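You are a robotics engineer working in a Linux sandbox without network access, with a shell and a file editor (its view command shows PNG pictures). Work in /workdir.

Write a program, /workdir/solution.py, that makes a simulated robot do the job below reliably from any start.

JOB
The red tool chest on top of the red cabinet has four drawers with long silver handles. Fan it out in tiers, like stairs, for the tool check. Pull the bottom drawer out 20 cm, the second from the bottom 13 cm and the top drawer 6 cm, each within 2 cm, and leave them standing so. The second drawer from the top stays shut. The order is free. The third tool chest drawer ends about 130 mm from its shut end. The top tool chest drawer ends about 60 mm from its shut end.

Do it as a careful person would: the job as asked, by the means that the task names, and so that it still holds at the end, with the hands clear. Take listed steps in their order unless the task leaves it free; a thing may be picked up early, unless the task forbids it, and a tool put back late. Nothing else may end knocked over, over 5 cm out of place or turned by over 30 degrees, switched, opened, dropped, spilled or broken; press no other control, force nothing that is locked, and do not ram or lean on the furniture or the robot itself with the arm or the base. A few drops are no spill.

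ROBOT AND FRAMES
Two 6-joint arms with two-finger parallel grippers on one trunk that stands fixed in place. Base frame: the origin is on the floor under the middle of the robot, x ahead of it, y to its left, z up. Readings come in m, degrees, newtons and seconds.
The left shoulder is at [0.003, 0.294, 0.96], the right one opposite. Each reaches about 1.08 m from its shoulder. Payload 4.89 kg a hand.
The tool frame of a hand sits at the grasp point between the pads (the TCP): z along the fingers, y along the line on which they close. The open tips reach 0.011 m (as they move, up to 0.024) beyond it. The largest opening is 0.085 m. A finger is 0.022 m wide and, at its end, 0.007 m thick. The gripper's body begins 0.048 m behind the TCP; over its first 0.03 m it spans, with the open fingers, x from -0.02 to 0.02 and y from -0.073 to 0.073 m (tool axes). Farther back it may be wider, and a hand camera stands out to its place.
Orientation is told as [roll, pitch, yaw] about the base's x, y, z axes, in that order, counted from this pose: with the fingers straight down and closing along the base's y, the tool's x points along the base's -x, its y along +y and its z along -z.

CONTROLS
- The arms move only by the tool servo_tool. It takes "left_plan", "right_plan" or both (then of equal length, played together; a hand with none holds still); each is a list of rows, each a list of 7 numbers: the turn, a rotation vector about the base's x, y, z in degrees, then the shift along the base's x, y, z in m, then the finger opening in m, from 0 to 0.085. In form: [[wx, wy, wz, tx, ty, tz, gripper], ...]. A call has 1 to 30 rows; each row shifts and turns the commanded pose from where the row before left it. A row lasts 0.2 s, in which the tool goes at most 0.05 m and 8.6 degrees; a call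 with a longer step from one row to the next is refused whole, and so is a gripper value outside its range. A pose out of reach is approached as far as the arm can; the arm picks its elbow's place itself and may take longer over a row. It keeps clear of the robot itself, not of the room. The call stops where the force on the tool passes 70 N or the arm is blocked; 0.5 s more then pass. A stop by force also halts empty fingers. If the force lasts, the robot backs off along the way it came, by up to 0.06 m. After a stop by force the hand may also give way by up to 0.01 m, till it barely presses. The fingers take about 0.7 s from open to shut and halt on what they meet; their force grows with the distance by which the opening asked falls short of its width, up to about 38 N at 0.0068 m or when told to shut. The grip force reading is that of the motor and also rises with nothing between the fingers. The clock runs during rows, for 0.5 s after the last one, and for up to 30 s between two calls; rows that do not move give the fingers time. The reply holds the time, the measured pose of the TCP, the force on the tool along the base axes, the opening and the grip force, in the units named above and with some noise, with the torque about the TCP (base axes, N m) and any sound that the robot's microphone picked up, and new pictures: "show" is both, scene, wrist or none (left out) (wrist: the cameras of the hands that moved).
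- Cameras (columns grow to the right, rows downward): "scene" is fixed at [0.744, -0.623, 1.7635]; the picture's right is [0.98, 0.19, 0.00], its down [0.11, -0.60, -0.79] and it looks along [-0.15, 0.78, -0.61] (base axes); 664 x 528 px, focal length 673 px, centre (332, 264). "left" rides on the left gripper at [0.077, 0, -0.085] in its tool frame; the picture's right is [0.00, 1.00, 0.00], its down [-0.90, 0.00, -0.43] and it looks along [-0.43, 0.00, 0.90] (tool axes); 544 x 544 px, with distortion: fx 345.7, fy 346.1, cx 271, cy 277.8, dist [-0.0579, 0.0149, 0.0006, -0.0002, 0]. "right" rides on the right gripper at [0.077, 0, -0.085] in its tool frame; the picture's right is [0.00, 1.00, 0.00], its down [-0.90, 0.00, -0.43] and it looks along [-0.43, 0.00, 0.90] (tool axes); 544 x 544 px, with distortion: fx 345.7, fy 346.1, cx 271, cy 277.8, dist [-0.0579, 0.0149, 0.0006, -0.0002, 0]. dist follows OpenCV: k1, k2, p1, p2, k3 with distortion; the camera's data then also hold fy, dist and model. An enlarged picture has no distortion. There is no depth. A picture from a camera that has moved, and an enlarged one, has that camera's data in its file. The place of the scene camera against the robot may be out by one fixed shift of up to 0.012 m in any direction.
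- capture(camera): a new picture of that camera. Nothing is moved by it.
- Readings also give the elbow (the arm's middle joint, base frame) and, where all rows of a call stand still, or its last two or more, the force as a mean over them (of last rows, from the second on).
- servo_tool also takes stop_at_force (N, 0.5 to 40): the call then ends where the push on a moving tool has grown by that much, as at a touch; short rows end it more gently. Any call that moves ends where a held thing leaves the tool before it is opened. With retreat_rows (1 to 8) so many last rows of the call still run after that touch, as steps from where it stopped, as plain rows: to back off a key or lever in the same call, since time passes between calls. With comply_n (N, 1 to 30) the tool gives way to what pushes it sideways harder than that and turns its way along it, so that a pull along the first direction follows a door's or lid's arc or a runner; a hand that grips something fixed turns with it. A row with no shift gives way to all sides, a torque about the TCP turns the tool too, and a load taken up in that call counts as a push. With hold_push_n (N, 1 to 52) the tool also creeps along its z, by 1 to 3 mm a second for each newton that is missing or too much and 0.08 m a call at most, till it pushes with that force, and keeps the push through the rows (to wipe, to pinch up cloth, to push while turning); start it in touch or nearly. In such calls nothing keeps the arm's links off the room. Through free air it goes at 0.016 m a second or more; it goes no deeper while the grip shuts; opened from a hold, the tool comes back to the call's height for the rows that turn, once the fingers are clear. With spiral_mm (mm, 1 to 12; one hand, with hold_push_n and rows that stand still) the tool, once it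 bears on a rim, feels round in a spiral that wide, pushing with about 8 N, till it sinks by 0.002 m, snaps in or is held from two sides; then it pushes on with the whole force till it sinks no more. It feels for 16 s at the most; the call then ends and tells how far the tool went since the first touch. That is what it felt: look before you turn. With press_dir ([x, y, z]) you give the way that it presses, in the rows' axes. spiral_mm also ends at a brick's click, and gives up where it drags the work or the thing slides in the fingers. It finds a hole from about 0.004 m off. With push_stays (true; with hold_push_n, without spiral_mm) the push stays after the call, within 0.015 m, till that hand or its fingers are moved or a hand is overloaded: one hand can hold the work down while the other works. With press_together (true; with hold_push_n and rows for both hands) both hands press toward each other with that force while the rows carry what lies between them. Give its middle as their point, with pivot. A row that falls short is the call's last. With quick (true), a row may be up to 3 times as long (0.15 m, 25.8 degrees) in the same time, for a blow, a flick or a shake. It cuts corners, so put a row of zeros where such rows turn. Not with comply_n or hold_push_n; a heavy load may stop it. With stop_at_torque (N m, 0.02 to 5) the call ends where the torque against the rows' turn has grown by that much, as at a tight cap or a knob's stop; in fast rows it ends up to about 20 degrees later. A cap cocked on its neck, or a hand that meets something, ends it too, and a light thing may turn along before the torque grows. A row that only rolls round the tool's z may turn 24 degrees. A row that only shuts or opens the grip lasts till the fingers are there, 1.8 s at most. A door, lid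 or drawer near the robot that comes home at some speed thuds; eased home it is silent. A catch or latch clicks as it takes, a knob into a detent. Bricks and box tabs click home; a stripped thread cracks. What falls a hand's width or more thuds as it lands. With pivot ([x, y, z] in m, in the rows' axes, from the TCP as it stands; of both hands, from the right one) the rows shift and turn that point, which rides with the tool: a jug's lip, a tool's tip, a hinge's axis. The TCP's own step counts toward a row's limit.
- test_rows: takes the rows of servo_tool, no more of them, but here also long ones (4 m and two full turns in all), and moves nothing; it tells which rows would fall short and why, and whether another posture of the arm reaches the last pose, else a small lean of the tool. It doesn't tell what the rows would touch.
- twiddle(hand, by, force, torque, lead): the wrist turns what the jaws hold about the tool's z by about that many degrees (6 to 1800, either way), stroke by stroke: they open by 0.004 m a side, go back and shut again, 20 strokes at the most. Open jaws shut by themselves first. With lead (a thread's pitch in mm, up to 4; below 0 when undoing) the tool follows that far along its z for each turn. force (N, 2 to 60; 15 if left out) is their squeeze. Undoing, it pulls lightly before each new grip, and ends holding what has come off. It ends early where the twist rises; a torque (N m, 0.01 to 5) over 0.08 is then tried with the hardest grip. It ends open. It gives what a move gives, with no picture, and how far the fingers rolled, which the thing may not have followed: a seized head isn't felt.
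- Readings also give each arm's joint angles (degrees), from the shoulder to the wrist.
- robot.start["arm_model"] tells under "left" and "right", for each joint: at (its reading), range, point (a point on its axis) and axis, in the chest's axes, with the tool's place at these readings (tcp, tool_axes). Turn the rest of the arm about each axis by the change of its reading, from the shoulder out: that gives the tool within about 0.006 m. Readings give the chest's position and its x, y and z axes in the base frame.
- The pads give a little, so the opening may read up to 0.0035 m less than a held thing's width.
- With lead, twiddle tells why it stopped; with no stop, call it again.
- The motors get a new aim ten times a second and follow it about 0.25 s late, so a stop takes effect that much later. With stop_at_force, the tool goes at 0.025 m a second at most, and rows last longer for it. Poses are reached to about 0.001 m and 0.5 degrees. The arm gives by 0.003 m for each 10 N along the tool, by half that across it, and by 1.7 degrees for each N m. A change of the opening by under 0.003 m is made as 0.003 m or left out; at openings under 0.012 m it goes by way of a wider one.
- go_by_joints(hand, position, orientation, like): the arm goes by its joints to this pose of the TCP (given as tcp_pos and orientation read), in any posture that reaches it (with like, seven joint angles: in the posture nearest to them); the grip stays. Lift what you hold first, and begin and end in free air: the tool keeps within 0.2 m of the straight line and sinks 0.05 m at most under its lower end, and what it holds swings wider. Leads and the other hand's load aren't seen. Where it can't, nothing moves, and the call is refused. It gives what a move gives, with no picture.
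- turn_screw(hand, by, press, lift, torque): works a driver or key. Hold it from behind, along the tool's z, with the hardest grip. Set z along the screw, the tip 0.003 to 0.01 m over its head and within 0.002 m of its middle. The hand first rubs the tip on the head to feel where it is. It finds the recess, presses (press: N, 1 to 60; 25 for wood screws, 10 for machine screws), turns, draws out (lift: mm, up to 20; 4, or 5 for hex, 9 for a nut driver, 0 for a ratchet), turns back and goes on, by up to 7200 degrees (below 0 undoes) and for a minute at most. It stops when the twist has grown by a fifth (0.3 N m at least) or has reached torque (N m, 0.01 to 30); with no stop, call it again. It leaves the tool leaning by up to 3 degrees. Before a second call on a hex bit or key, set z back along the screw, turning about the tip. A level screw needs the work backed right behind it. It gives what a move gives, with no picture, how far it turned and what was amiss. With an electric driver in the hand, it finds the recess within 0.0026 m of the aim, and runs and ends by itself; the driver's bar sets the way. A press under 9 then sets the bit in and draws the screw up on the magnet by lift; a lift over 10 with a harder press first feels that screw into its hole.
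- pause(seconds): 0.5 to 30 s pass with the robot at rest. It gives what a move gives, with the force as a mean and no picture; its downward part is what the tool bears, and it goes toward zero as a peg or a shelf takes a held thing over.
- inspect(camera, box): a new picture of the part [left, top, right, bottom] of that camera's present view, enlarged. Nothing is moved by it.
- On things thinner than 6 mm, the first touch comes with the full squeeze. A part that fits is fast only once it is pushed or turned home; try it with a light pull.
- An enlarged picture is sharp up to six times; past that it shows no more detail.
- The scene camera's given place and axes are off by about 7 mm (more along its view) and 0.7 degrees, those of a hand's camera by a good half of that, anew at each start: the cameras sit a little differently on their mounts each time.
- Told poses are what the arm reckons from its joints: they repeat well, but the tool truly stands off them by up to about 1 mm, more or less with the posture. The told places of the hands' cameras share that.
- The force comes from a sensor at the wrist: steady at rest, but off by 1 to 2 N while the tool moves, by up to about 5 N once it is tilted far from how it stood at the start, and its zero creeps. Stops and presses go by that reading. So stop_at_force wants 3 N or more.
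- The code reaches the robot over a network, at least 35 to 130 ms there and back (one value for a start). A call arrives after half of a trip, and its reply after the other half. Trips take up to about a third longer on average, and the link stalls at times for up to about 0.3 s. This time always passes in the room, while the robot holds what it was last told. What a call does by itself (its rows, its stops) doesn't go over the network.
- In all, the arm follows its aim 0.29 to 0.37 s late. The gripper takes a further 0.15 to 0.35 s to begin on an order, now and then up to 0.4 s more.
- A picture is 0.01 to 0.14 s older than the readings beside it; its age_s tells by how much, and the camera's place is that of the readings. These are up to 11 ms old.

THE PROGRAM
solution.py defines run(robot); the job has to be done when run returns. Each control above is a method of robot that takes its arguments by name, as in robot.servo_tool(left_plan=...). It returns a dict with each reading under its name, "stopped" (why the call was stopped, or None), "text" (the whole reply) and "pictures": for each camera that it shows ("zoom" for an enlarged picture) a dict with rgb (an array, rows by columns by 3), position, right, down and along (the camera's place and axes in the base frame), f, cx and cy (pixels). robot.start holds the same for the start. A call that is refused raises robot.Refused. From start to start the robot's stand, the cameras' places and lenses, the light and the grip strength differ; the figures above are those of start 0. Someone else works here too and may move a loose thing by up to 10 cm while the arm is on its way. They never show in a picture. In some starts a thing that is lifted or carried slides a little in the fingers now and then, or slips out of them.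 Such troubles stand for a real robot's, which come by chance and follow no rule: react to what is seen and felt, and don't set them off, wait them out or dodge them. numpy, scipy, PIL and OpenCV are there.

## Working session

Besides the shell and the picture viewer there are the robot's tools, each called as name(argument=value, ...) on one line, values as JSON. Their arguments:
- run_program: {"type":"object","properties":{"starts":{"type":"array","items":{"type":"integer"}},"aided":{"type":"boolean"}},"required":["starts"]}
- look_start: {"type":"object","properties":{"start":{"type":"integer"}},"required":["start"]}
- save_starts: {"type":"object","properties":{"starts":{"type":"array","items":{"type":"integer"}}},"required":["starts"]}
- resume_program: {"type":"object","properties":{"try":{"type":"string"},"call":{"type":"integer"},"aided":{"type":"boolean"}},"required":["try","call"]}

Start 0 reads:
t: 0.0
left_tcp_pos: [0.3639, 0.1354, 1.3988]
left_orientation: [0.1, 0.0, -0.1]
left_force: [0.0, 0.0, 0.0]
left_wrist_torque: [0.0, 0.0, 0.0]
left_width: 0.0852
left_grasp_force: 0.0
left_joint angles: [24.4, -0.3, 0.0, 49.5, 49.1, 90.1, 24.3]
left_elbow: [0.055, 0.4151, 1.385]
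right_tcp_pos: [0.3662, -0.1303, 1.3541]
right_orientation: [0.0, 0.0, -0.1]
right_force: [0.0, 0.0, 0.0]
right_wrist_torque: [0.0, 0.0, 0.0]
right_width: 0.0852
right_grasp_force: 0.2
right_joint angles: [24.9, -4.1, 0.0, 61.3, 57.2, 90.0, 24.9]
right_elbow: [0.0302, -0.4261, 1.3839]
chest position: [-0.0001, -0.0001, 0.9598]
chest axes: [[1.0, 0.0, 0.0], [0.0, 1.0, 0.0], [0.0, 0.0, 1.0]]
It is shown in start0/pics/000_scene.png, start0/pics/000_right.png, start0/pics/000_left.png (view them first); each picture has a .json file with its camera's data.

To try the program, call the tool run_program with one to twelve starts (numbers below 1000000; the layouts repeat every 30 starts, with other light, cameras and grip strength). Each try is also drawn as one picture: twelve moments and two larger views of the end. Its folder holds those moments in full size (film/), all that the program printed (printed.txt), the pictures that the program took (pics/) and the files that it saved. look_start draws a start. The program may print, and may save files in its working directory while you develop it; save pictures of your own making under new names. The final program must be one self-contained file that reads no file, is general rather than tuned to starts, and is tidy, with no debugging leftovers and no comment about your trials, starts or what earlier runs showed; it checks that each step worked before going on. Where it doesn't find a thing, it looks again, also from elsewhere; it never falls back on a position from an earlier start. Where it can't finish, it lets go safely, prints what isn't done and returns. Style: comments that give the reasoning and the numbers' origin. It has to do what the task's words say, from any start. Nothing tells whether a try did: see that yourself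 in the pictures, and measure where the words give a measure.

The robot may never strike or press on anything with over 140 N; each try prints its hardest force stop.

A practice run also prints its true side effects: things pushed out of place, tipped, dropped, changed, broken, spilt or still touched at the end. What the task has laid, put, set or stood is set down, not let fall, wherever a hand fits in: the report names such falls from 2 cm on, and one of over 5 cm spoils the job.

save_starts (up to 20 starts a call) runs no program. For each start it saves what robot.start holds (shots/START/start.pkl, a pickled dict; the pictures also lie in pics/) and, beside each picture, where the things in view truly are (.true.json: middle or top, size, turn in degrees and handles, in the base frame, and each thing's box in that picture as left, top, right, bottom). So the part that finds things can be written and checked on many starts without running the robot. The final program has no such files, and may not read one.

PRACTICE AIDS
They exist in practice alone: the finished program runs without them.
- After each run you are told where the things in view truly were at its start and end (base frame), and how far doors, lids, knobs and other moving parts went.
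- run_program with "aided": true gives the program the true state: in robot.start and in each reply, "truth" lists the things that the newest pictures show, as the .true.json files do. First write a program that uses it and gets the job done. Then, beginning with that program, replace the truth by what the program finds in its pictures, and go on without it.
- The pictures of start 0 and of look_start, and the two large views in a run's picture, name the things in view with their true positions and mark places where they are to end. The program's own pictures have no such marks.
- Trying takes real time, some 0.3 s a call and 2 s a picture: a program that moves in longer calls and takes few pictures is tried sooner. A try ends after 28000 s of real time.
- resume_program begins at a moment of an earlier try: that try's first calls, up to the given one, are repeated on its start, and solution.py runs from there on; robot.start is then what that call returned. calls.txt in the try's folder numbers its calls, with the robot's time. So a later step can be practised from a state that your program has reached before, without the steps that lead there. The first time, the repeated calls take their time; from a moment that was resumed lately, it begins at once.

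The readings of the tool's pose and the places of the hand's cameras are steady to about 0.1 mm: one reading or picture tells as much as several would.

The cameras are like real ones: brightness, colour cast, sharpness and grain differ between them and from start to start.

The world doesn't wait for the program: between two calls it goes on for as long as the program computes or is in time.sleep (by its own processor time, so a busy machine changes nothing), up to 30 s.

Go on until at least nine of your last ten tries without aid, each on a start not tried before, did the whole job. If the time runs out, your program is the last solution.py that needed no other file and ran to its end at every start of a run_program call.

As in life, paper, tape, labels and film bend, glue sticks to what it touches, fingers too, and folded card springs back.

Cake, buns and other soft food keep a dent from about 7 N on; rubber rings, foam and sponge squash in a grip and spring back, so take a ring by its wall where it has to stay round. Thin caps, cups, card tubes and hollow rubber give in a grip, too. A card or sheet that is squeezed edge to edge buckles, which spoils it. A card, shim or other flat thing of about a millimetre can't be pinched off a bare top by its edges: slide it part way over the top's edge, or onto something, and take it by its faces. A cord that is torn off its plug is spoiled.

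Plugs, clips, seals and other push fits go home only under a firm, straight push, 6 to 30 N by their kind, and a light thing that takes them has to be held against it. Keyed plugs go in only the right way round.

```bash
cd /workdir; ls -laR . | head -50; cat start0/pics/*.json
```

```text
.:
total 16
drwxr-xr-x  4 agent agent 4096 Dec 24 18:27 .
drwxr-xr-x 22 root  root  4096 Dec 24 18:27 ..
drwxr-xr-x  2 agent agent 4096 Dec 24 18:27 pics
drwxr-xr-x  3 agent agent 4096 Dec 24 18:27 start0

./pics:
total 8
drwxr-xr-x 2 agent agent 4096 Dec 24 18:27 .
drwxr-xr-x 4 agent agent 4096 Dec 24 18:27 ..

./start0:
total 12
drwxr-xr-x 3 agent agent 4096 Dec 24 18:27 .
drwxr-xr-x 4 agent agent 4096 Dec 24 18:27 ..
drwxr-xr-x 2 agent agent 4096 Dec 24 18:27 pics

./start0/pics:
total 1344
drwxr-xr-x 2 agent agent   4096 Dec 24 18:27 .
drwxr-xr-x 3 agent agent   4096 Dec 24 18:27 ..
-rw-r--r-- 1 agent agent    273 Jan  1  1970 000_left.json
-rw-r--r-- 1 agent agent 390374 Jan  1  1970 000_left.png
-rw-r--r-- 1 agent agent    277 Jan  1  1970 000_right.json
-rw-r--r-- 1 agent agent 408281 Jan  1  1970 000_right.png
-rw-r--r-- 1 agent agent    196 Jan  1  1970 000_scene.json
-rw-r--r-- 1 agent agent 551587 Jan  1  1970 000_scene.png
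{"position": [0.2863, 0.1354, 1.4833], "right": [0.0017, 1.0, 0.0009], "down": [0.9031, -0.002, 0.4297], "along": [0.4297, 0.0001, -0.9031], "f": 345.7, "cx": 271.0, "cy": 277.8, "fy": 346.1, "dist": [-0.0579, 0.0149, 0.0006, -0.0002, 0], "model": "radial", "age_s": 0.111}{"position": [0.2883, -0.1304, 1.4386], "right": [0.0015, 1.0, -0.0017], "down": [0.9028, -0.0007, 0.4299], "along": [0.4299, -0.0021, -0.9028], "f": 345.7, "cx": 271.0, "cy": 277.8, "fy": 346.1, "dist": [-0.0579, 0.0149, 0.0006, -0.0002, 0], "model": "radial", "age_s": 0.083}{"position": [0.744, -0.623, 1.7635], "right": [0.9823, 0.1871, 0.0], "down": [0.1141, -0.5989, -0.7927], "along": [-0.1483, 0.7787, -0.6096], "f": 673.4, "cx": 332.0, "cy": 264.0, "age_s": 0.104}
```

View /workdir/start0/pics/000_scene.png

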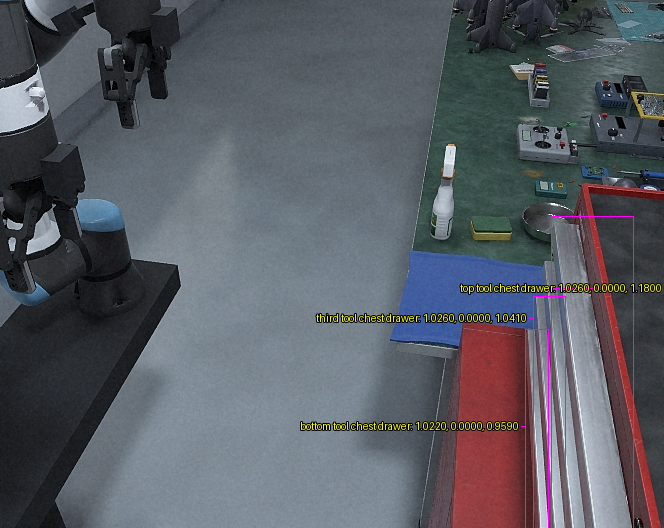

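View /workdir/start0/pics/000_right.png

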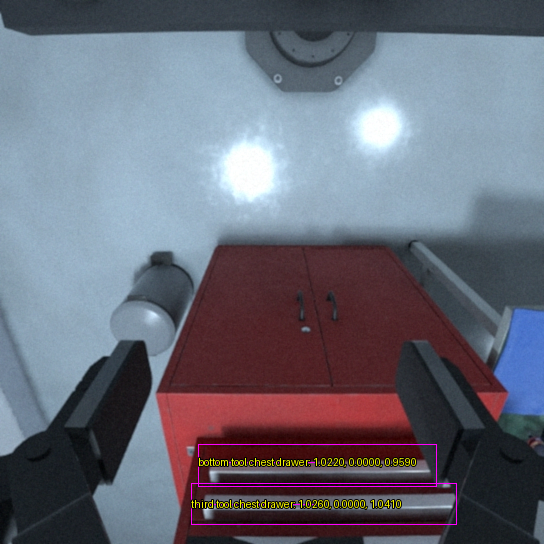

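View /workdir/start0/pics/000_left.png

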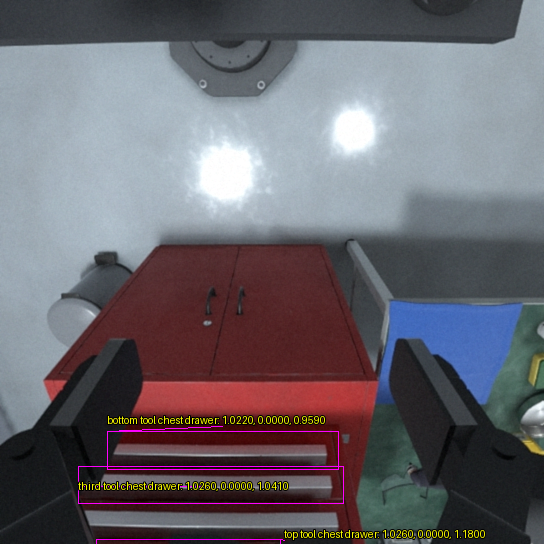

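save_starts(starts=[0,1,2,3,4,5,6,7,8,9,10,11,12,13,14,15,16,17,18,19])

```text
shots/0: start.pkl, pics/000_scene.true.json, pics/000_right.true.json, pics/000_left.true.json
shots/1: start.pkl, pics/000_scene.true.json, pics/000_right.true.json, pics/000_left.true.json
shots/2: start.pkl, pics/000_scene.true.json, pics/000_right.true.json, pics/000_left.true.json
shots/3: start.pkl, pics/000_scene.true.json, pics/000_right.true.json, pics/000_left.true.json
shots/4: start.pkl, pics/000_scene.true.json, pics/000_right.true.json, pics/000_left.true.json
shots/5: start.pkl, pics/000_scene.true.json, pics/000_right.true.json, pics/000_left.true.json
shots/6: start.pkl, pics/000_scene.true.json, pics/000_right.true.json, pics/000_left.true.json
shots/7: start.pkl, pics/000_scene.true.json, pics/000_right.true.json, pics/000_left.true.json
shots/8: start.pkl, pics/000_scene.true.json, pics/000_right.true.json, pics/000_left.true.json
shots/9: start.pkl, pics/000_scene.true.json, pics/000_right.true.json, pics/000_left.true.json
shots/10: start.pkl, pics/000_scene.true.json, pics/000_right.true.json, pics/000_left.true.json
shots/11: start.pkl, pics/000_scene.true.json, pics/000_right.true.json, pics/000_left.true.json
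shots/12: start.pkl, pics/000_scene.true.json, pics/000_right.true.json, pics/000_left.true.json
shots/13: start.pkl, pics/000_scene.true.json, pics/000_right.true.json, pics/000_left.true.json
shots/14: start.pkl, pics/000_scene.true.json, pics/000_right.true.json, pics/000_left.true.json
shots/15: start.pkl, pics/000_scene.true.json, pics/000_right.true.json, pics/000_left.true.json
shots/16: start.pkl, pics/000_scene.true.json, pics/000_right.true.json, pics/000_left.true.json
shots/17: start.pkl, pics/000_scene.true.json, pics/000_right.true.json, pics/000_left.true.json
shots/18: start.pkl, pics/000_scene.true.json, pics/000_right.true.json, pics/000_left.true.json
shots/19: start.pkl, pics/000_scene.true.json, pics/000_right.true.json, pics/000_left.true.json
```

save_starts(starts=[20,21,22,23,24,25,26,27,28,29])

```text
shots/20: start.pkl, pics/000_scene.true.json, pics/000_right.true.json, pics/000_left.true.json
shots/21: start.pkl, pics/000_scene.true.json, pics/000_right.true.json, pics/000_left.true.json
shots/22: start.pkl, pics/000_scene.true.json, pics/000_right.true.json, pics/000_left.true.json
shots/23: start.pkl, pics/000_scene.true.json, pics/000_right.true.json, pics/000_left.true.json
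shots/24: start.pkl, pics/000_scene.true.json, pics/000_right.true.json, pics/000_left.true.json
shots/25: start.pkl, pics/000_scene.true.json, pics/000_right.true.json, pics/000_left.true.json
shots/26: start.pkl, pics/000_scene.true.json, pics/000_right.true.json, pics/000_left.true.json
shots/27: start.pkl, pics/000_scene.true.json, pics/000_right.true.json, pics/000_left.true.json
shots/28: start.pkl, pics/000_scene.true.json, pics/000_right.true.json, pics/000_left.true.json
shots/29: start.pkl, pics/000_scene.true.json, pics/000_right.true.json, pics/000_left.true.json
```

```bash
cd /workdir; ls -R shots/0; for f in shots/0/pics/*.true.json; do echo $f; cat $f; echo; done; python3 -c "
import pickle,pprint
s=pickle.load(open('shots/0/start.pkl','rb'))
for k,v in s.items():
    if k=='pictures':
        for c,p in v.items(): print(c,{a:(b if a!='rgb' else b.shape) for a,b in p.items()})
    else: print(k, v)
"
```

```text
shots/0:
pics
start.pkl

shots/0/pics:
000_left.json
000_left.png
000_left.true.json
000_right.json
000_right.png
000_right.true.json
000_scene.json
000_scene.png
000_scene.true.json
shots/0/pics/000_left.true.json
{"time_s": 0.0, "things": [{"name": "bottom tool chest drawer", "centre": [1.022, 0.0, 0.959], "handles": [[0.918, 0.0, 0.993]], "moves": "slides", "axis": [-1.0, 0.0, 0.0], "now": 0.0, "shut_open": [0.0, 0.215], "box": [107, 431, 338, 469]}, {"name": "third tool chest drawer", "centre": [1.026, 0.0, 1.041], "handles": [[0.918, 0.0, 1.062]], "moves": "slides", "axis": [-1.0, 0.0, 0.0], "now": 0.0, "shut_open": [0.0, 0.215], "box": [78, 466, 343, 503]}, {"name": "top tool chest drawer", "centre": [1.026, 0.0, 1.18], "handles": [[0.918, 0.0, 1.202]], "moves": "slides", "axis": [-1.0, 0.0, 0.0], "now": 0.0, "shut_open": [0.0, 0.215], "box":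 [96, 539, 280, 563]}]}
shots/0/pics/000_right.true.json
{"time_s": 0.0, "things": [{"name": "bottom tool chest drawer", "centre": [1.022, 0.0, 0.959], "handles": [[0.918, 0.0, 0.993]], "moves": "slides", "axis": [-1.0, 0.0, 0.0], "now": 0.0, "shut_open": [0.0, 0.215], "box": [198, 444, 436, 486]}, {"name": "third tool chest drawer", "centre": [1.026, 0.0, 1.041], "handles": [[0.918, 0.0, 1.062]], "moves": "slides", "axis": [-1.0, 0.0, 0.0], "now": 0.0, "shut_open": [0.0, 0.215], "box": [191, 483, 456, 524]}, {"name": "top tool chest drawer", "centre": [1.026, 0.0, 1.18], "handles": [[0.918, 0.0, 1.202]], "moves": "slides", "axis": [-1.0, 0.0, 0.0], "now": 0.0, "shut_open": [0.0, 0.215]}]}
shots/0/pics/000_scene.true.json
{"time_s": 0.0, "things": [{"name": "bottom tool chest drawer", "centre": [1.022, 0.0, 0.959], "handles": [[0.918, 0.0, 0.993]], "moves": "slides", "axis": [-1.0, 0.0, 0.0], "now": 0.0, "shut_open": [0.0, 0.215], "box": [525, 329, 548, 528]}, {"name": "third tool chest drawer", "centre": [1.026, 0.0, 1.041], "handles": [[0.918, 0.0, 1.062]], "moves": "slides", "axis": [-1.0, 0.0, 0.0], "now": 0.0, "shut_open": [0.0, 0.215], "box": [533, 296, 565, 528]}, {"name": "top tool chest drawer", "centre": [1.026, 0.0, 1.18], "handles": [[0.918, 0.0, 1.202]], "moves": "slides", "axis": [-1.0, 0.0, 0.0], "now": 0.0, "shut_open": [0.0, 0.215], "box": [551, 216, 633, 528]}]}
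stopped None
text t: 0.0
left_tcp_pos: [0.3639, 0.1354, 1.3988]
left_orientation: [0.1, 0.0, -0.1]
left_force: [0.0, 0.0, 0.0]
left_wrist_torque: [0.0, 0.0, 0.0]
left_width: 0.0852
left_grasp_force: 0.0
left_joint angles: [24.4, -0.3, 0.0, 49.5, 49.1, 90.1, 24.3]
left_elbow: [0.055, 0.4151, 1.385]
right_tcp_pos: [0.3662, -0.1303, 1.3541]
right_orientation: [0.0, 0.0, -0.1]
right_force: [0.0, 0.0, 0.0]
right_wrist_torque: [0.0, 0.0, 0.0]
right_width: 0.0852
right_grasp_force: 0.2
right_joint angles: [24.9, -4.1, 0.0, 61.3, 57.2, 90.0, 24.9]
right_elbow: [0.0302, -0.4261, 1.3839]
chest position: [-0.0001, -0.0001, 0.9598]
chest axes: [[1.0, 0.0, 0.0], [0.0, 1.0, 0.0], [0.0, 0.0, 1.0]]
t 0.0
left_tcp_pos [0.3639, 0.1354, 1.3988]
left_orientation [0.1, 0.0, -0.1]
left_force [0.0, 0.0, 0.0]
left_wrist_torque [0.0, 0.0, 0.0]
left_width 0.0852
left_grasp_force 0.0
left_joint angles [24.4, -0.3, 0.0, 49.5, 49.1, 90.1, 24.3]
left_elbow [0.055, 0.4151, 1.385]
right_tcp_pos [0.3662, -0.1303, 1.3541]
right_orientation [0.0, 0.0, -0.1]
right_force [0.0, 0.0, 0.0]
right_wrist_torque [0.0, 0.0, 0.0]
right_width 0.0852
right_grasp_force 0.2
right_joint angles [24.9, -4.1, 0.0, 61.3, 57.2, 90.0, 24.9]
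right_elbow [0.0302, -0.4261, 1.3839]
chest position [-0.0001, -0.0001, 0.9598]
chest axes [[1.0, 0.0, 0.0], [0.0, 1.0, 0.0], [0.0, 0.0, 1.0]]
scene {'position': array([ 0.744 , -0.623 ,  1.7635]), 'right': array([0.9823, 0.1871, 0.    ]), 'down': array([ 0.1141, -0.5989, -0.7927]), 'along': array([-0.1483,  0.7787, -0.6096]), 'f': 673.4, 'cx': 332.0, 'cy': 264.0, 'age_s': 0.104, 'rgb': (528, 664, 3)}
right {'position': array([ 0.2883, -0.1304,  1.4386]), 'right': array([ 0.0015,  1.    , -0.0017]), 'down': array([ 9.028e-01, -7.000e-04,  4.299e-01]), 'along': array([ 0.4299, -0.0021, -0.9028]), 'f': 345.7, 'cx': 271.0, 'cy': 277.8, 'fy': 346.1, 'dist': array([-0.0579,  0.0149,  0.0006, -0.0002,  0.    ]), 'model': 'radial', 'age_s': 0.083, 'rgb': (544, 544, 3)}
left {'position': array([0.2863, 0.1354, 1.4833]), 'right': array([1.7e-03, 1.0e+00, 9.0e-04]), 'down': array([ 0.9031, -0.002 ,  0.4297]), 'along': array([ 4.297e-01,  1.000e-04, -9.031e-01]), 'f': 345.7, 'cx': 271.0, 'cy': 277.8, 'fy': 346.1, 'dist': array([-0.0579,  0.0149,  0.0006, -0.0002,  0.    ]), 'model': 'radial', 'age_s': 0.111, 'rgb': (544, 544, 3)}
arm_model {'left': {'at': [24.39, -0.31, 0.0, 49.52, 49.13, 90.11, 24.33], 'range': [[-170.0, 170.0], [-95.0, 112.0], [0.0, 0.0], [2.0, 164.0], [-66.0, 273.0], [-170.0, 170.0], [-175.0, 175.0]], 'point': [[0.06, 0.42, 0.0], [0.003, 0.2943, 0.0], [0.003, 0.2943, 0.0], [0.055, 0.4146, 0.425], [0.3252, 0.292, 0.6811], [0.2728, 0.1764, 0.6811], [0.3638, 0.1353, 0.581]], 'axis': [[0.0, 0.0, -1.0], [0.413, 0.9107, 0.0], [0.0, 0.0, 0.0], [0.413, 0.9107, 0.0], [-0.413, -0.9107, 0.0], [0.9107, -0.413, -0.0013], [0.0004, -0.0022, 1.0]], 'slides': [False, False, False, False, False, False, False], 'tcp': [0.3638, 0.1356, 0.439], 'tool_axes': [[-1.0, 0.0011, 0.0004],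 [0.0011, 1.0, 0.0022], [-0.0004, 0.0022, -1.0]]}, 'right': {'at': [24.89, -4.05, 0.0, 61.29, 57.23, 90.03, 24.95], 'range': [[-170.0, 170.0], [-95.0, 112.0], [0.0, 0.0], [2.0, 164.0], [-66.0, 273.0], [-170.0, 170.0], [-175.0, 175.0]], 'point': [[0.06, -0.42, 0.0], [0.0019, -0.2948, 0.0], [0.0019, -0.2948, 0.0], [0.0298, -0.4263, 0.4239], [0.3289, -0.2875, 0.636], [0.2754, -0.1723, 0.636], [0.3661, -0.1303, 0.536]], 'axis': [[0.0, 0.0, 1.0], [-0.4209, 0.9071, 0.0], [0.0, 0.0, 0.0], [-0.4209, 0.9071, 0.0], [0.4209, -0.9071, 0.0], [-0.9071, -0.4209, 0.0003], [-0.0001, -0.0005, -1.0]], 'slides': [False, False, False, False, False, False, False], 'tcp': [0.3661, -0.1304, 0.394], 'tool_axes': [[-1.0, 0.0009, 0.0001], [0.0009, 1.0, -0.0005], [-0.0001, -0.0005, -1.0]]}}
```

```bash
cd /workdir; python3 -c "
import pickle,json
import numpy as np
from PIL import Image
for i in range(30):
    s=pickle.load(open(f'shots/{i}/start.pkl','rb'))
    th={}
    for c in ['scene','left','right']:
        for t in json.load(open(f'shots/{i}/pics/000_{c}.true.json'))['things']: th[t['name']]=t
    print(i,[ (k[:3],t['handles'],t['now']) for k,t in th.items()], list(th.values())[0]['axis'], s['left_tcp_pos'],s['right_tcp_pos'], s['pictures']['scene']['position'], s['chest position'])
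for c in ['scene','left','right']:
    W=Image.new('RGB',(6*332,5*272))
    for i in range(30):
        im=Image.open(f'shots/{i}/pics/000_{c}.png'); im.thumbnail((332,272))
        W.paste(im,((i%6)*332,(i//6)*272))
    W.save(f'pics/all_{c}.png')
"
```

```text
0 [('bot', [[0.918, 0.0, 0.993]], 0.0), ('thi', [[0.918, 0.0, 1.062]], 0.0), ('top', [[0.918, 0.0, 1.202]], 0.0)] [-1.0, 0.0, 0.0] [0.3639, 0.1354, 1.3988] [0.3662, -0.1303, 1.3541] [ 0.744  -0.623   1.7635] [-0.0001, -0.0001, 0.9598]
1 [('bot', [[0.818, 0.0, 0.993]], 0.0), ('thi', [[0.818, 0.0, 1.062]], 0.0), ('top', [[0.818, 0.0, 1.202]], 0.0)] [-1.0, 0.0, 0.0] [0.3448, 0.1789, 1.3543] [0.3553, -0.1552, 1.3877] [ 0.6829 -0.6358  1.6872] [0.0, 0.0, 0.9601]
2 [('bot', [[0.868, 0.0, 0.993]], 0.0), ('thi', [[0.868, 0.0, 1.062]], 0.0), ('top', [[0.868, 0.0, 1.202]], 0.0)] [-1.0, 0.0, 0.0] [0.3529, 0.1605, 1.3545] [0.3679, -0.1238, 1.3537] [ 0.7294 -0.6754  1.6464] [0.0, -0.0, 0.96]
3 [('bot', [[0.918, 0.0, 0.993]], 0.0), ('thi', [[0.918, 0.0, 1.062]], 0.0), ('top', [[0.918, 0.0, 1.202]], 0.0)] [-1.0, 0.0, 0.0] [0.3683, 0.1227, 1.3535] [0.3591, -0.1469, 1.3539] [ 0.8435 -0.4952  1.8782] [-0.0001, 0.0, 0.9602]
4 [('bot', [[0.818, 0.0, 0.993]], 0.0), ('thi', [[0.818, 0.0, 1.062]], 0.0), ('top', [[0.818, 0.0, 1.202]], 0.0)] [-1.0, 0.0, 0.0] [0.3576, 0.1517, 1.354] [0.3567, -0.153, 1.3536] [0.5997 0.6415 1.6872] [0.0002, 0.0001, 0.9601]
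5 [('bot', [[0.868, 0.0, 0.993]], 0.0), ('thi', [[0.868, 0.0, 1.062]], 0.0), ('top', [[0.868, 0.0, 1.202]], 0.0)] [-1.0, 0.0, 0.0] [0.362, 0.1396, 1.3537] [0.3546, -0.1558, 1.354] [ 0.5571 -0.7237  1.599 ] [-0.0001, -0.0, 0.96]
6 [('bot', [[0.918, 0.0, 0.993]], 0.0), ('thi', [[0.918, 0.0, 1.062]], 0.0), ('top', [[0.918, 0.0, 1.202]], 0.0)] [-1.0, 0.0, 0.0] [0.3501, 0.1676, 1.354] [0.3497, -0.1689, 1.3538] [0.8015 0.9948 1.8581] [0.0002, -0.0001, 0.96]
7 [('bot', [[0.818, 0.0, 0.993]], 0.0), ('thi', [[0.818, 0.0, 1.062]], 0.0), ('top', [[0.818, 0.0, 1.202]], 0.0)] [-1.0, 0.0, 0.0] [0.3701, 0.1168, 1.403] [0.3464, -0.1747, 1.3539] [ 0.5061 -0.6729  1.6776] [-0.0001, 0.0001, 0.9601]
8 [('bot', [[0.868, 0.0, 0.993]], 0.0), ('thi', [[0.868, 0.0, 1.062]], 0.0), ('top', [[0.868, 0.0, 1.202]], 0.0)] [-1.0, 0.0, 0.0] [0.3616, 0.1405, 1.3541] [0.3492, -0.1693, 1.3541] [0.7645 0.9961 1.7985] [0.0001, 0.0001, 0.9601]
9 [('bot', [[0.918, 0.0, 0.993]], 0.0), ('thi', [[0.918, 0.0, 1.062]], 0.0), ('top', [[0.918, 0.0, 1.202]], 0.0)] [-1.0, 0.0, 0.0] [0.3409, 0.1849, 1.3543] [0.342, -0.1836, 1.405] [0.8377 0.4921 1.9015] [-0.0, 0.0, 0.96]
10 [('bot', [[0.818, 0.0, 0.993]], 0.0), ('thi', [[0.818, 0.0, 1.062]], 0.0), ('top', [[0.818, 0.0, 1.202]], 0.0)] [-1.0, 0.0, 0.0] [0.3663, 0.1277, 1.3542] [0.366, -0.1281, 1.3912] [0.5673 0.4584 1.8566] [0.0001, -0.0, 0.96]
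11 [('bot', [[0.868, 0.0, 0.993]], 0.0), ('thi', [[0.868, 0.0, 1.062]], 0.0), ('top', [[0.868, 0.0, 1.202]], 0.0)] [-1.0, 0.0, 0.0] [0.3597, 0.145, 1.3543] [0.3541, -0.1589, 1.4006] [0.7844 0.6874 1.6387] [0.0001, 0.0001, 0.96]
12 [('bot', [[0.918, 0.0, 0.993]], 0.0), ('thi', [[0.918, 0.0, 1.062]], 0.0), ('top', [[0.918, 0.0, 1.202]], 0.0)] [-1.0, 0.0, 0.0] [0.3536, 0.1609, 1.3538] [0.3431, -0.1814, 1.3537] [0.7229 0.5544 1.8373] [-0.0001, 0.0001, 0.96]
13 [('bot', [[0.818, 0.0, 0.993]], 0.0), ('thi', [[0.818, 0.0, 1.062]], 0.0), ('top', [[0.818, 0.0, 1.202]], 0.0)] [-1.0, 0.0, 0.0] [0.3406, 0.1843, 1.3539] [0.3578, -0.1495, 1.3953] [0.6749 0.7183 1.6093] [0.0001, -0.0001, 0.9601]
14 [('bot', [[0.868, 0.0, 0.993]], 0.0), ('thi', [[0.868, 0.0, 1.062]], 0.0), ('top', [[0.868, 0.0, 1.202]], 0.0)] [-1.0, 0.0, 0.0] [0.3612, 0.1429, 1.3541] [0.3702, -0.1159, 1.3535] [ 0.5064 -0.6051  1.7216] [0.0, -0.0001, 0.96]
15 [('bot', [[0.918, 0.0, 0.993]], 0.0), ('thi', [[0.918, 0.0, 1.062]], 0.0), ('top', [[0.918, 0.0, 1.202]], 0.0)] [-1.0, 0.0, 0.0] [0.351, 0.1648, 1.4025] [0.3669, -0.1243, 1.3894] [ 0.7876 -0.6741  1.6802] [0.0, 0.0001, 0.9599]
16 [('bot', [[0.818, 0.0, 0.993]], 0.0), ('thi', [[0.818, 0.0, 1.062]], 0.0), ('top', [[0.818, 0.0, 1.202]], 0.0)] [-1.0, 0.0, 0.0] [0.3608, 0.1427, 1.3547] [0.3466, -0.1756, 1.3539] [ 0.6952 -0.5478  1.8114] [-0.0001, -0.0001, 0.96]
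17 [('bot', [[0.868, 0.0, 0.993]], 0.0), ('thi', [[0.868, 0.0, 1.062]], 0.0), ('top', [[0.868, 0.0, 1.202]], 0.0)] [-1.0, 0.0, 0.0] [0.3481, 0.1711, 1.3537] [0.3681, -0.1226, 1.3537] [0.6692 0.733  1.6316] [-0.0, -0.0, 0.96]
18 [('bot', [[0.918, 0.0, 0.993]], 0.0), ('thi', [[0.918, 0.0, 1.062]], 0.0), ('top', [[0.918, 0.0, 1.202]], 0.0)] [-1.0, 0.0, 0.0] [0.3511, 0.165, 1.354] [0.3615, -0.1402, 1.3541] [0.7012 0.6696 1.7369] [-0.0001, 0.0, 0.9598]
19 [('bot', [[0.818, 0.0, 0.993]], 0.0), ('thi', [[0.818, 0.0, 1.062]], 0.0), ('top', [[0.818, 0.0, 1.202]], 0.0)] [-1.0, 0.0, 0.0] [0.3664, 0.1267, 1.354] [0.3417, -0.1836, 1.3935] [0.4313 0.5325 1.7544] [-0.0, -0.0001, 0.9599]
20 [('bot', [[0.868, 0.0, 0.993]], 0.0), ('thi', [[0.868, 0.0, 1.062]], 0.0), ('top', [[0.868, 0.0, 1.202]], 0.0)] [-1.0, 0.0, 0.0] [0.35, 0.1676, 1.398] [0.3483, -0.1711, 1.354] [0.6701 0.6241 1.7564] [-0.0, 0.0, 0.9601]
21 [('bot', [[0.918, 0.0, 0.993]], 0.0), ('thi', [[0.918, 0.0, 1.062]], 0.0), ('top', [[0.918, 0.0, 1.202]], 0.0)] [-1.0, 0.0, 0.0] [0.3495, 0.1685, 1.354] [0.3679, -0.1235, 1.3536] [ 0.248  -0.5558  1.6395] [0.0001, 0.0, 0.9601]
22 [('bot', [[0.818, 0.0, 0.993]], 0.0), ('thi', [[0.818, 0.0, 1.062]], 0.0), ('top', [[0.818, 0.0, 1.202]], 0.0)] [-1.0, 0.0, 0.0] [0.3439, 0.1797, 1.3547] [0.3431, -0.1821, 1.3534] [0.4966 0.5434 1.7879] [0.0002, 0.0001, 0.9602]
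23 [('bot', [[0.868, 0.0, 0.993]], 0.0), ('thi', [[0.868, 0.0, 1.062]], 0.0), ('top', [[0.868, 0.0, 1.202]], 0.0)] [-1.0, 0.0, 0.0] [0.3615, 0.1421, 1.3535] [0.3702, -0.1172, 1.3764] [ 0.6672 -0.6055  1.7468] [0.0, -0.0, 0.9601]
24 [('bot', [[0.818, 0.0, 0.993]], 0.0), ('thi', [[0.818, 0.0, 1.062]], 0.0), ('top', [[0.818, 0.0, 1.202]], 0.0)] [-1.0, 0.0, 0.0] [0.3625, 0.1388, 1.3919] [0.3418, -0.1825, 1.3534] [ 0.3036 -0.5775  1.6937] [0.0003, 0.0, 0.9598]
25 [('bot', [[0.868, 0.0, 0.993]], 0.0), ('thi', [[0.868, 0.0, 1.062]], 0.0), ('top', [[0.868, 0.0, 1.202]], 0.0)] [-1.0, 0.0, 0.0] [0.3469, 0.1741, 1.3541] [0.344, -0.1804, 1.354] [ 0.7687 -0.6962  1.6454] [0.0002, 0.0, 0.9599]
26 [('bot', [[0.868, 0.0, 0.993]], 0.0), ('thi', [[0.868, 0.0, 1.062]], 0.0), ('top', [[0.868, 0.0, 1.202]], 0.0)] [-1.0, 0.0, 0.0] [0.3623, 0.1382, 1.354] [0.3559, -0.1545, 1.3542] [0.7261 0.4883 1.8598] [-0.0, 0.0, 0.9602]
27 [('bot', [[0.868, 0.0, 0.993]], 0.0), ('thi', [[0.868, 0.0, 1.062]], 0.0), ('top', [[0.868, 0.0, 1.202]], 0.0)] [-1.0, 0.0, 0.0] [0.3517, 0.164, 1.4049] [0.3584, -0.1484, 1.3911] [0.7831 0.5415 1.8322] [-0.0001, -0.0001, 0.9601]
28 [('bot', [[0.868, 0.0, 0.993]], 0.0), ('thi', [[0.868, 0.0, 1.062]], 0.0), ('top', [[0.868, 0.0, 1.202]], 0.0)] [-1.0, 0.0, 0.0] [0.3642, 0.1334, 1.3539] [0.3464, -0.1752, 1.3538] [0.594  0.6559 1.677 ] [0.0001, -0.0, 0.96]
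29 [('bot', [[0.868, 0.0, 0.993]], 0.0), ('thi', [[0.868, 0.0, 1.062]], 0.0), ('top', [[0.868, 0.0, 1.202]], 0.0)] [-1.0, 0.0, 0.0] [0.35, 0.1675, 1.3851] [0.3593, -0.1466, 1.354] [ 0.6164 -0.6583  1.6878] [-0.0001, 0.0, 0.96]
```

View /workdir/pics/all_scene.png

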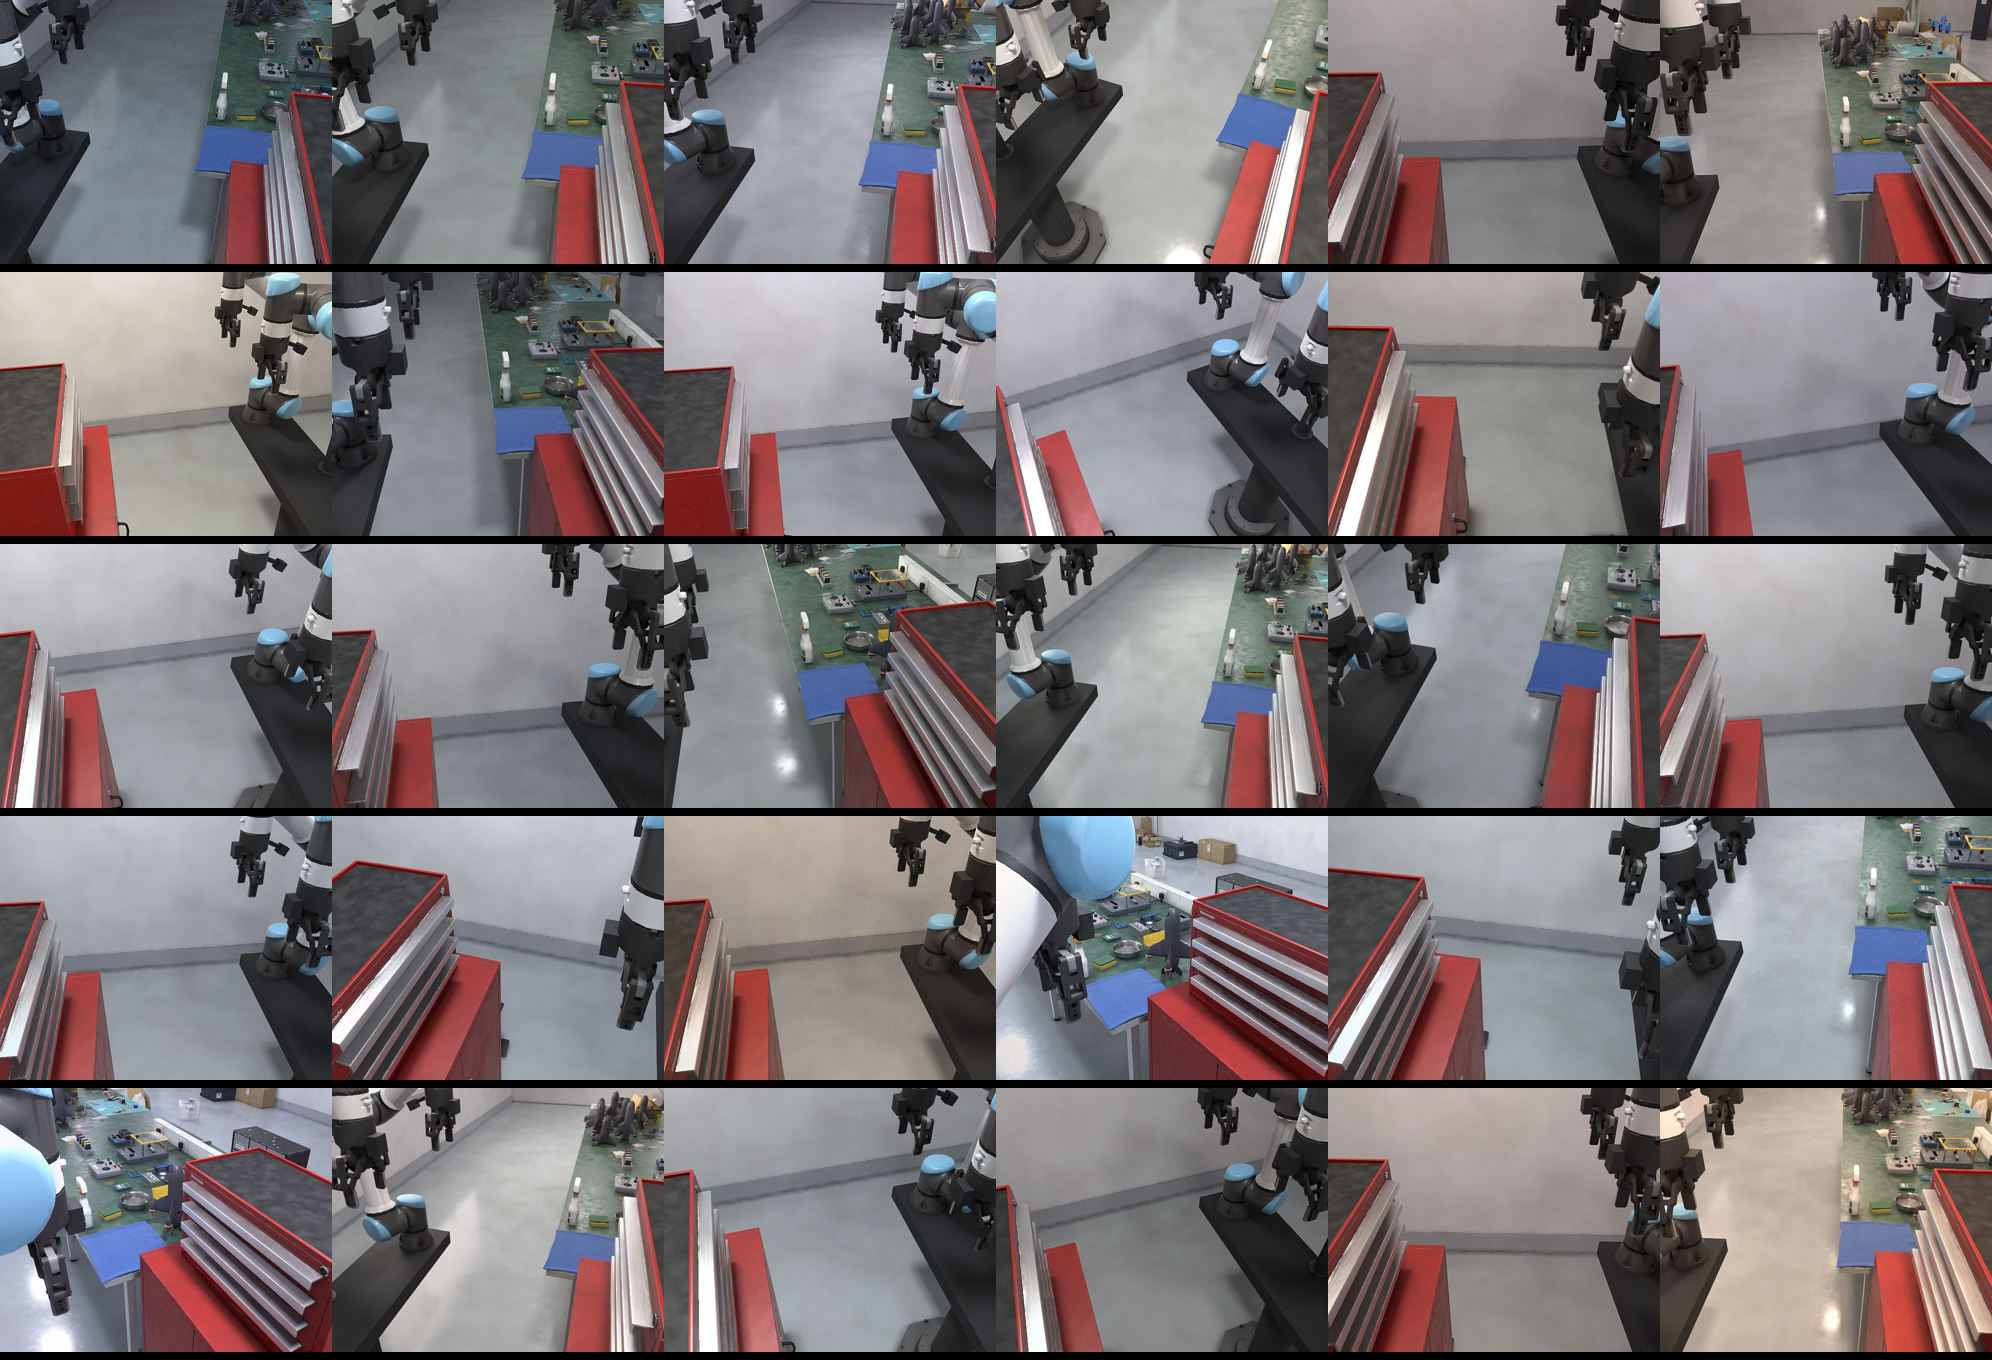

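View /workdir/pics/all_left.png

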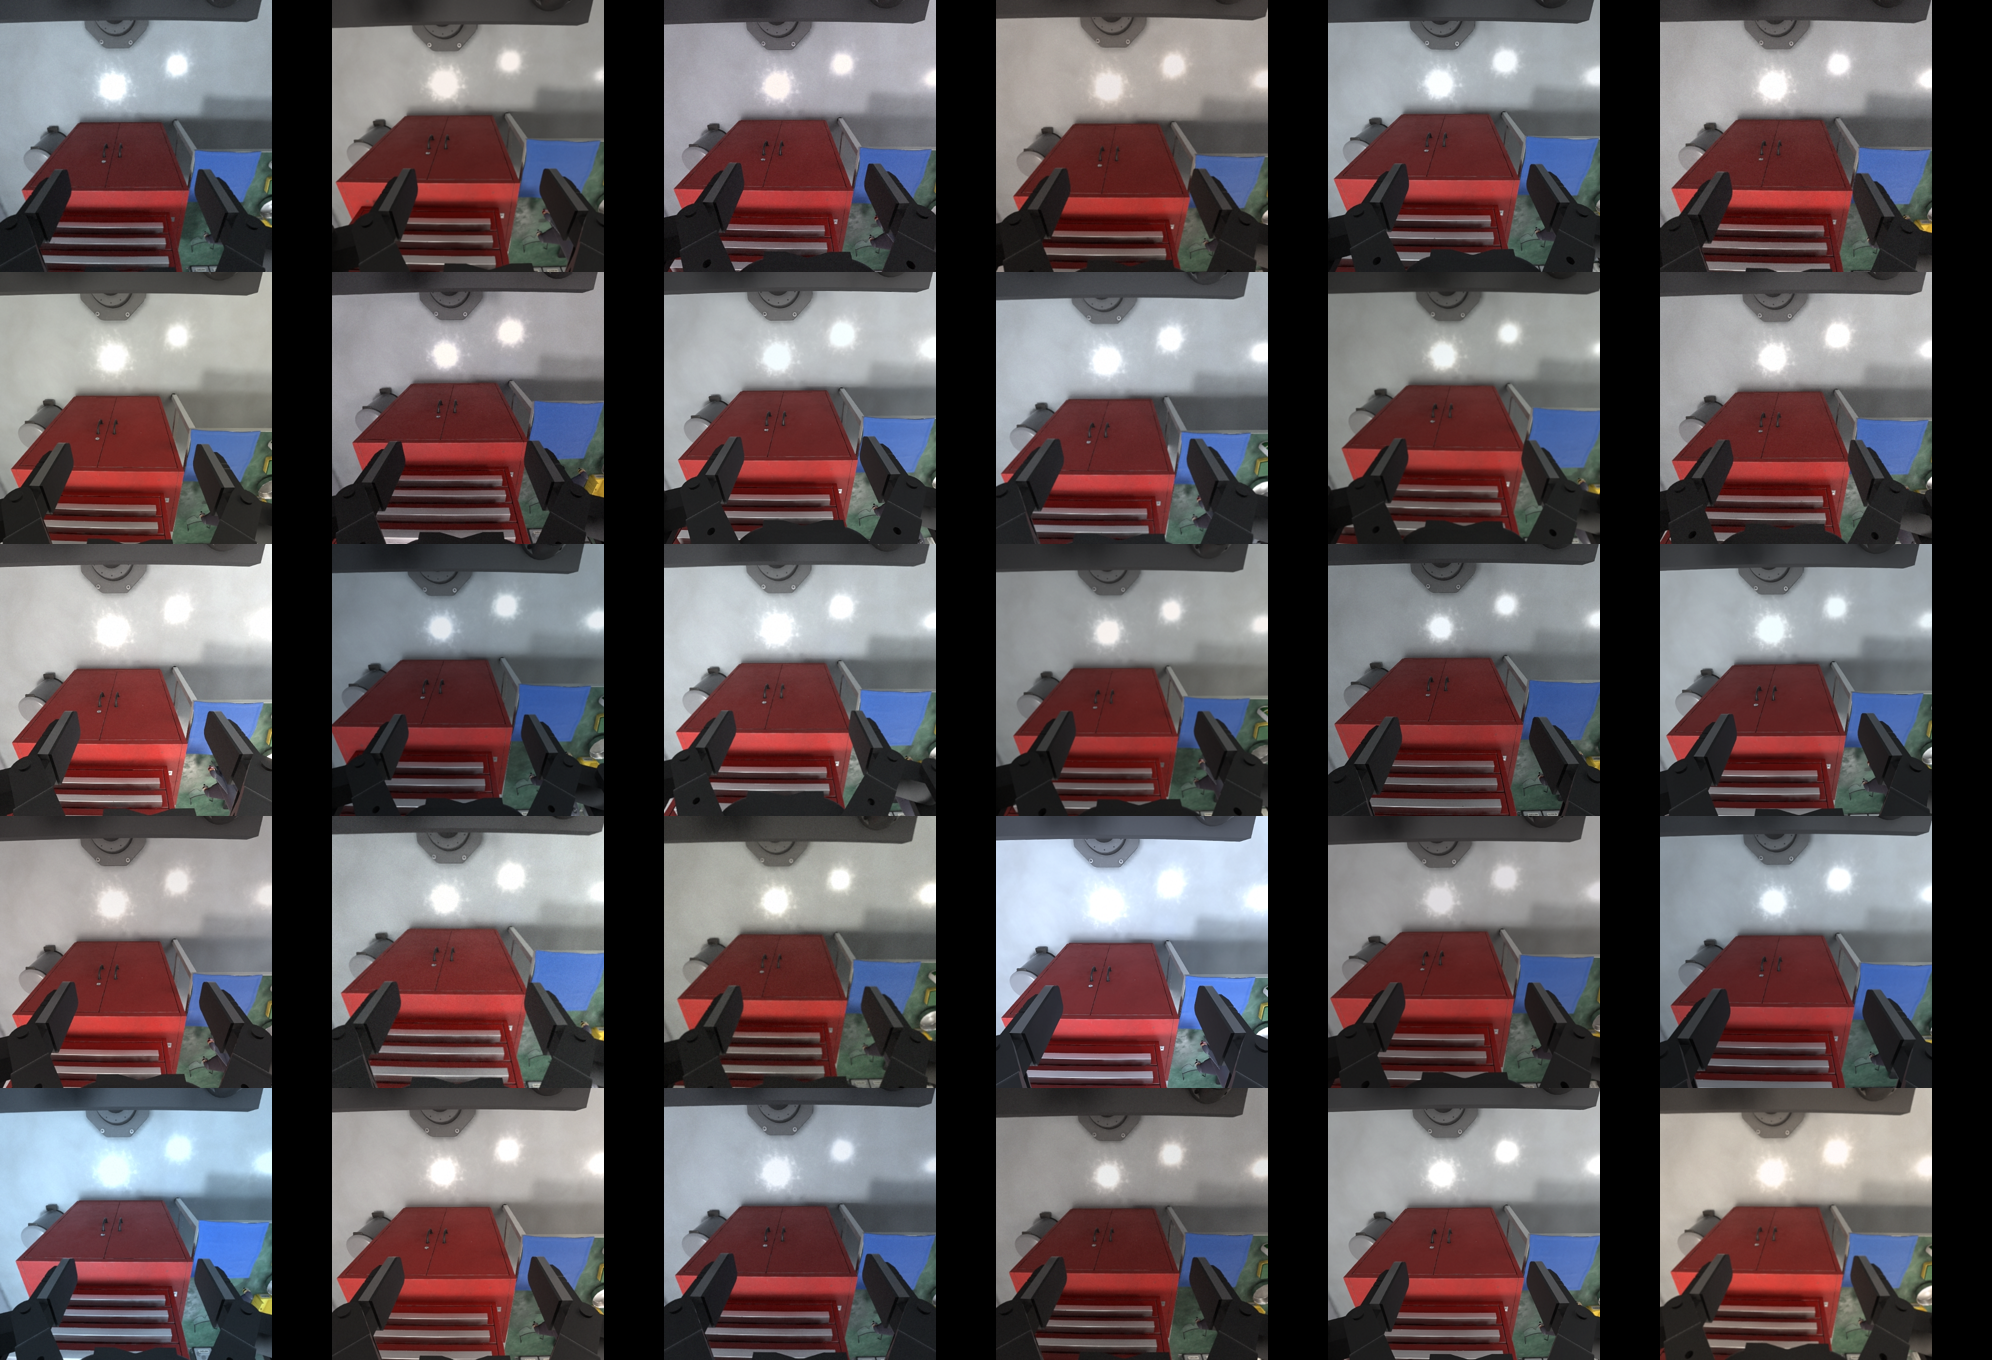

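```bash
cd /workdir; python3 -c "
from PIL import Image
a=Image.open('shots/24/pics/000_scene.png').crop((340,120,664,528)).resize((972,1224),Image.LANCZOS)
b=Image.open('shots/6/pics/000_scene.png').crop((0,160,260,528)).resize((865,1224),Image.LANCZOS)
W=Image.new('RGB',(972+865,1224));W.paste(a,(0,0));W.paste(b,(972,0));W.save('pics/h.png')
"; nproc; python3 -c "import cv2,scipy,numpy;print(cv2.__version__,scipy.__version__,numpy.__version__)"; python3 --version
```

```text
2
4.12.0 1.16.1 2.3.5
Python 3.13.15
```

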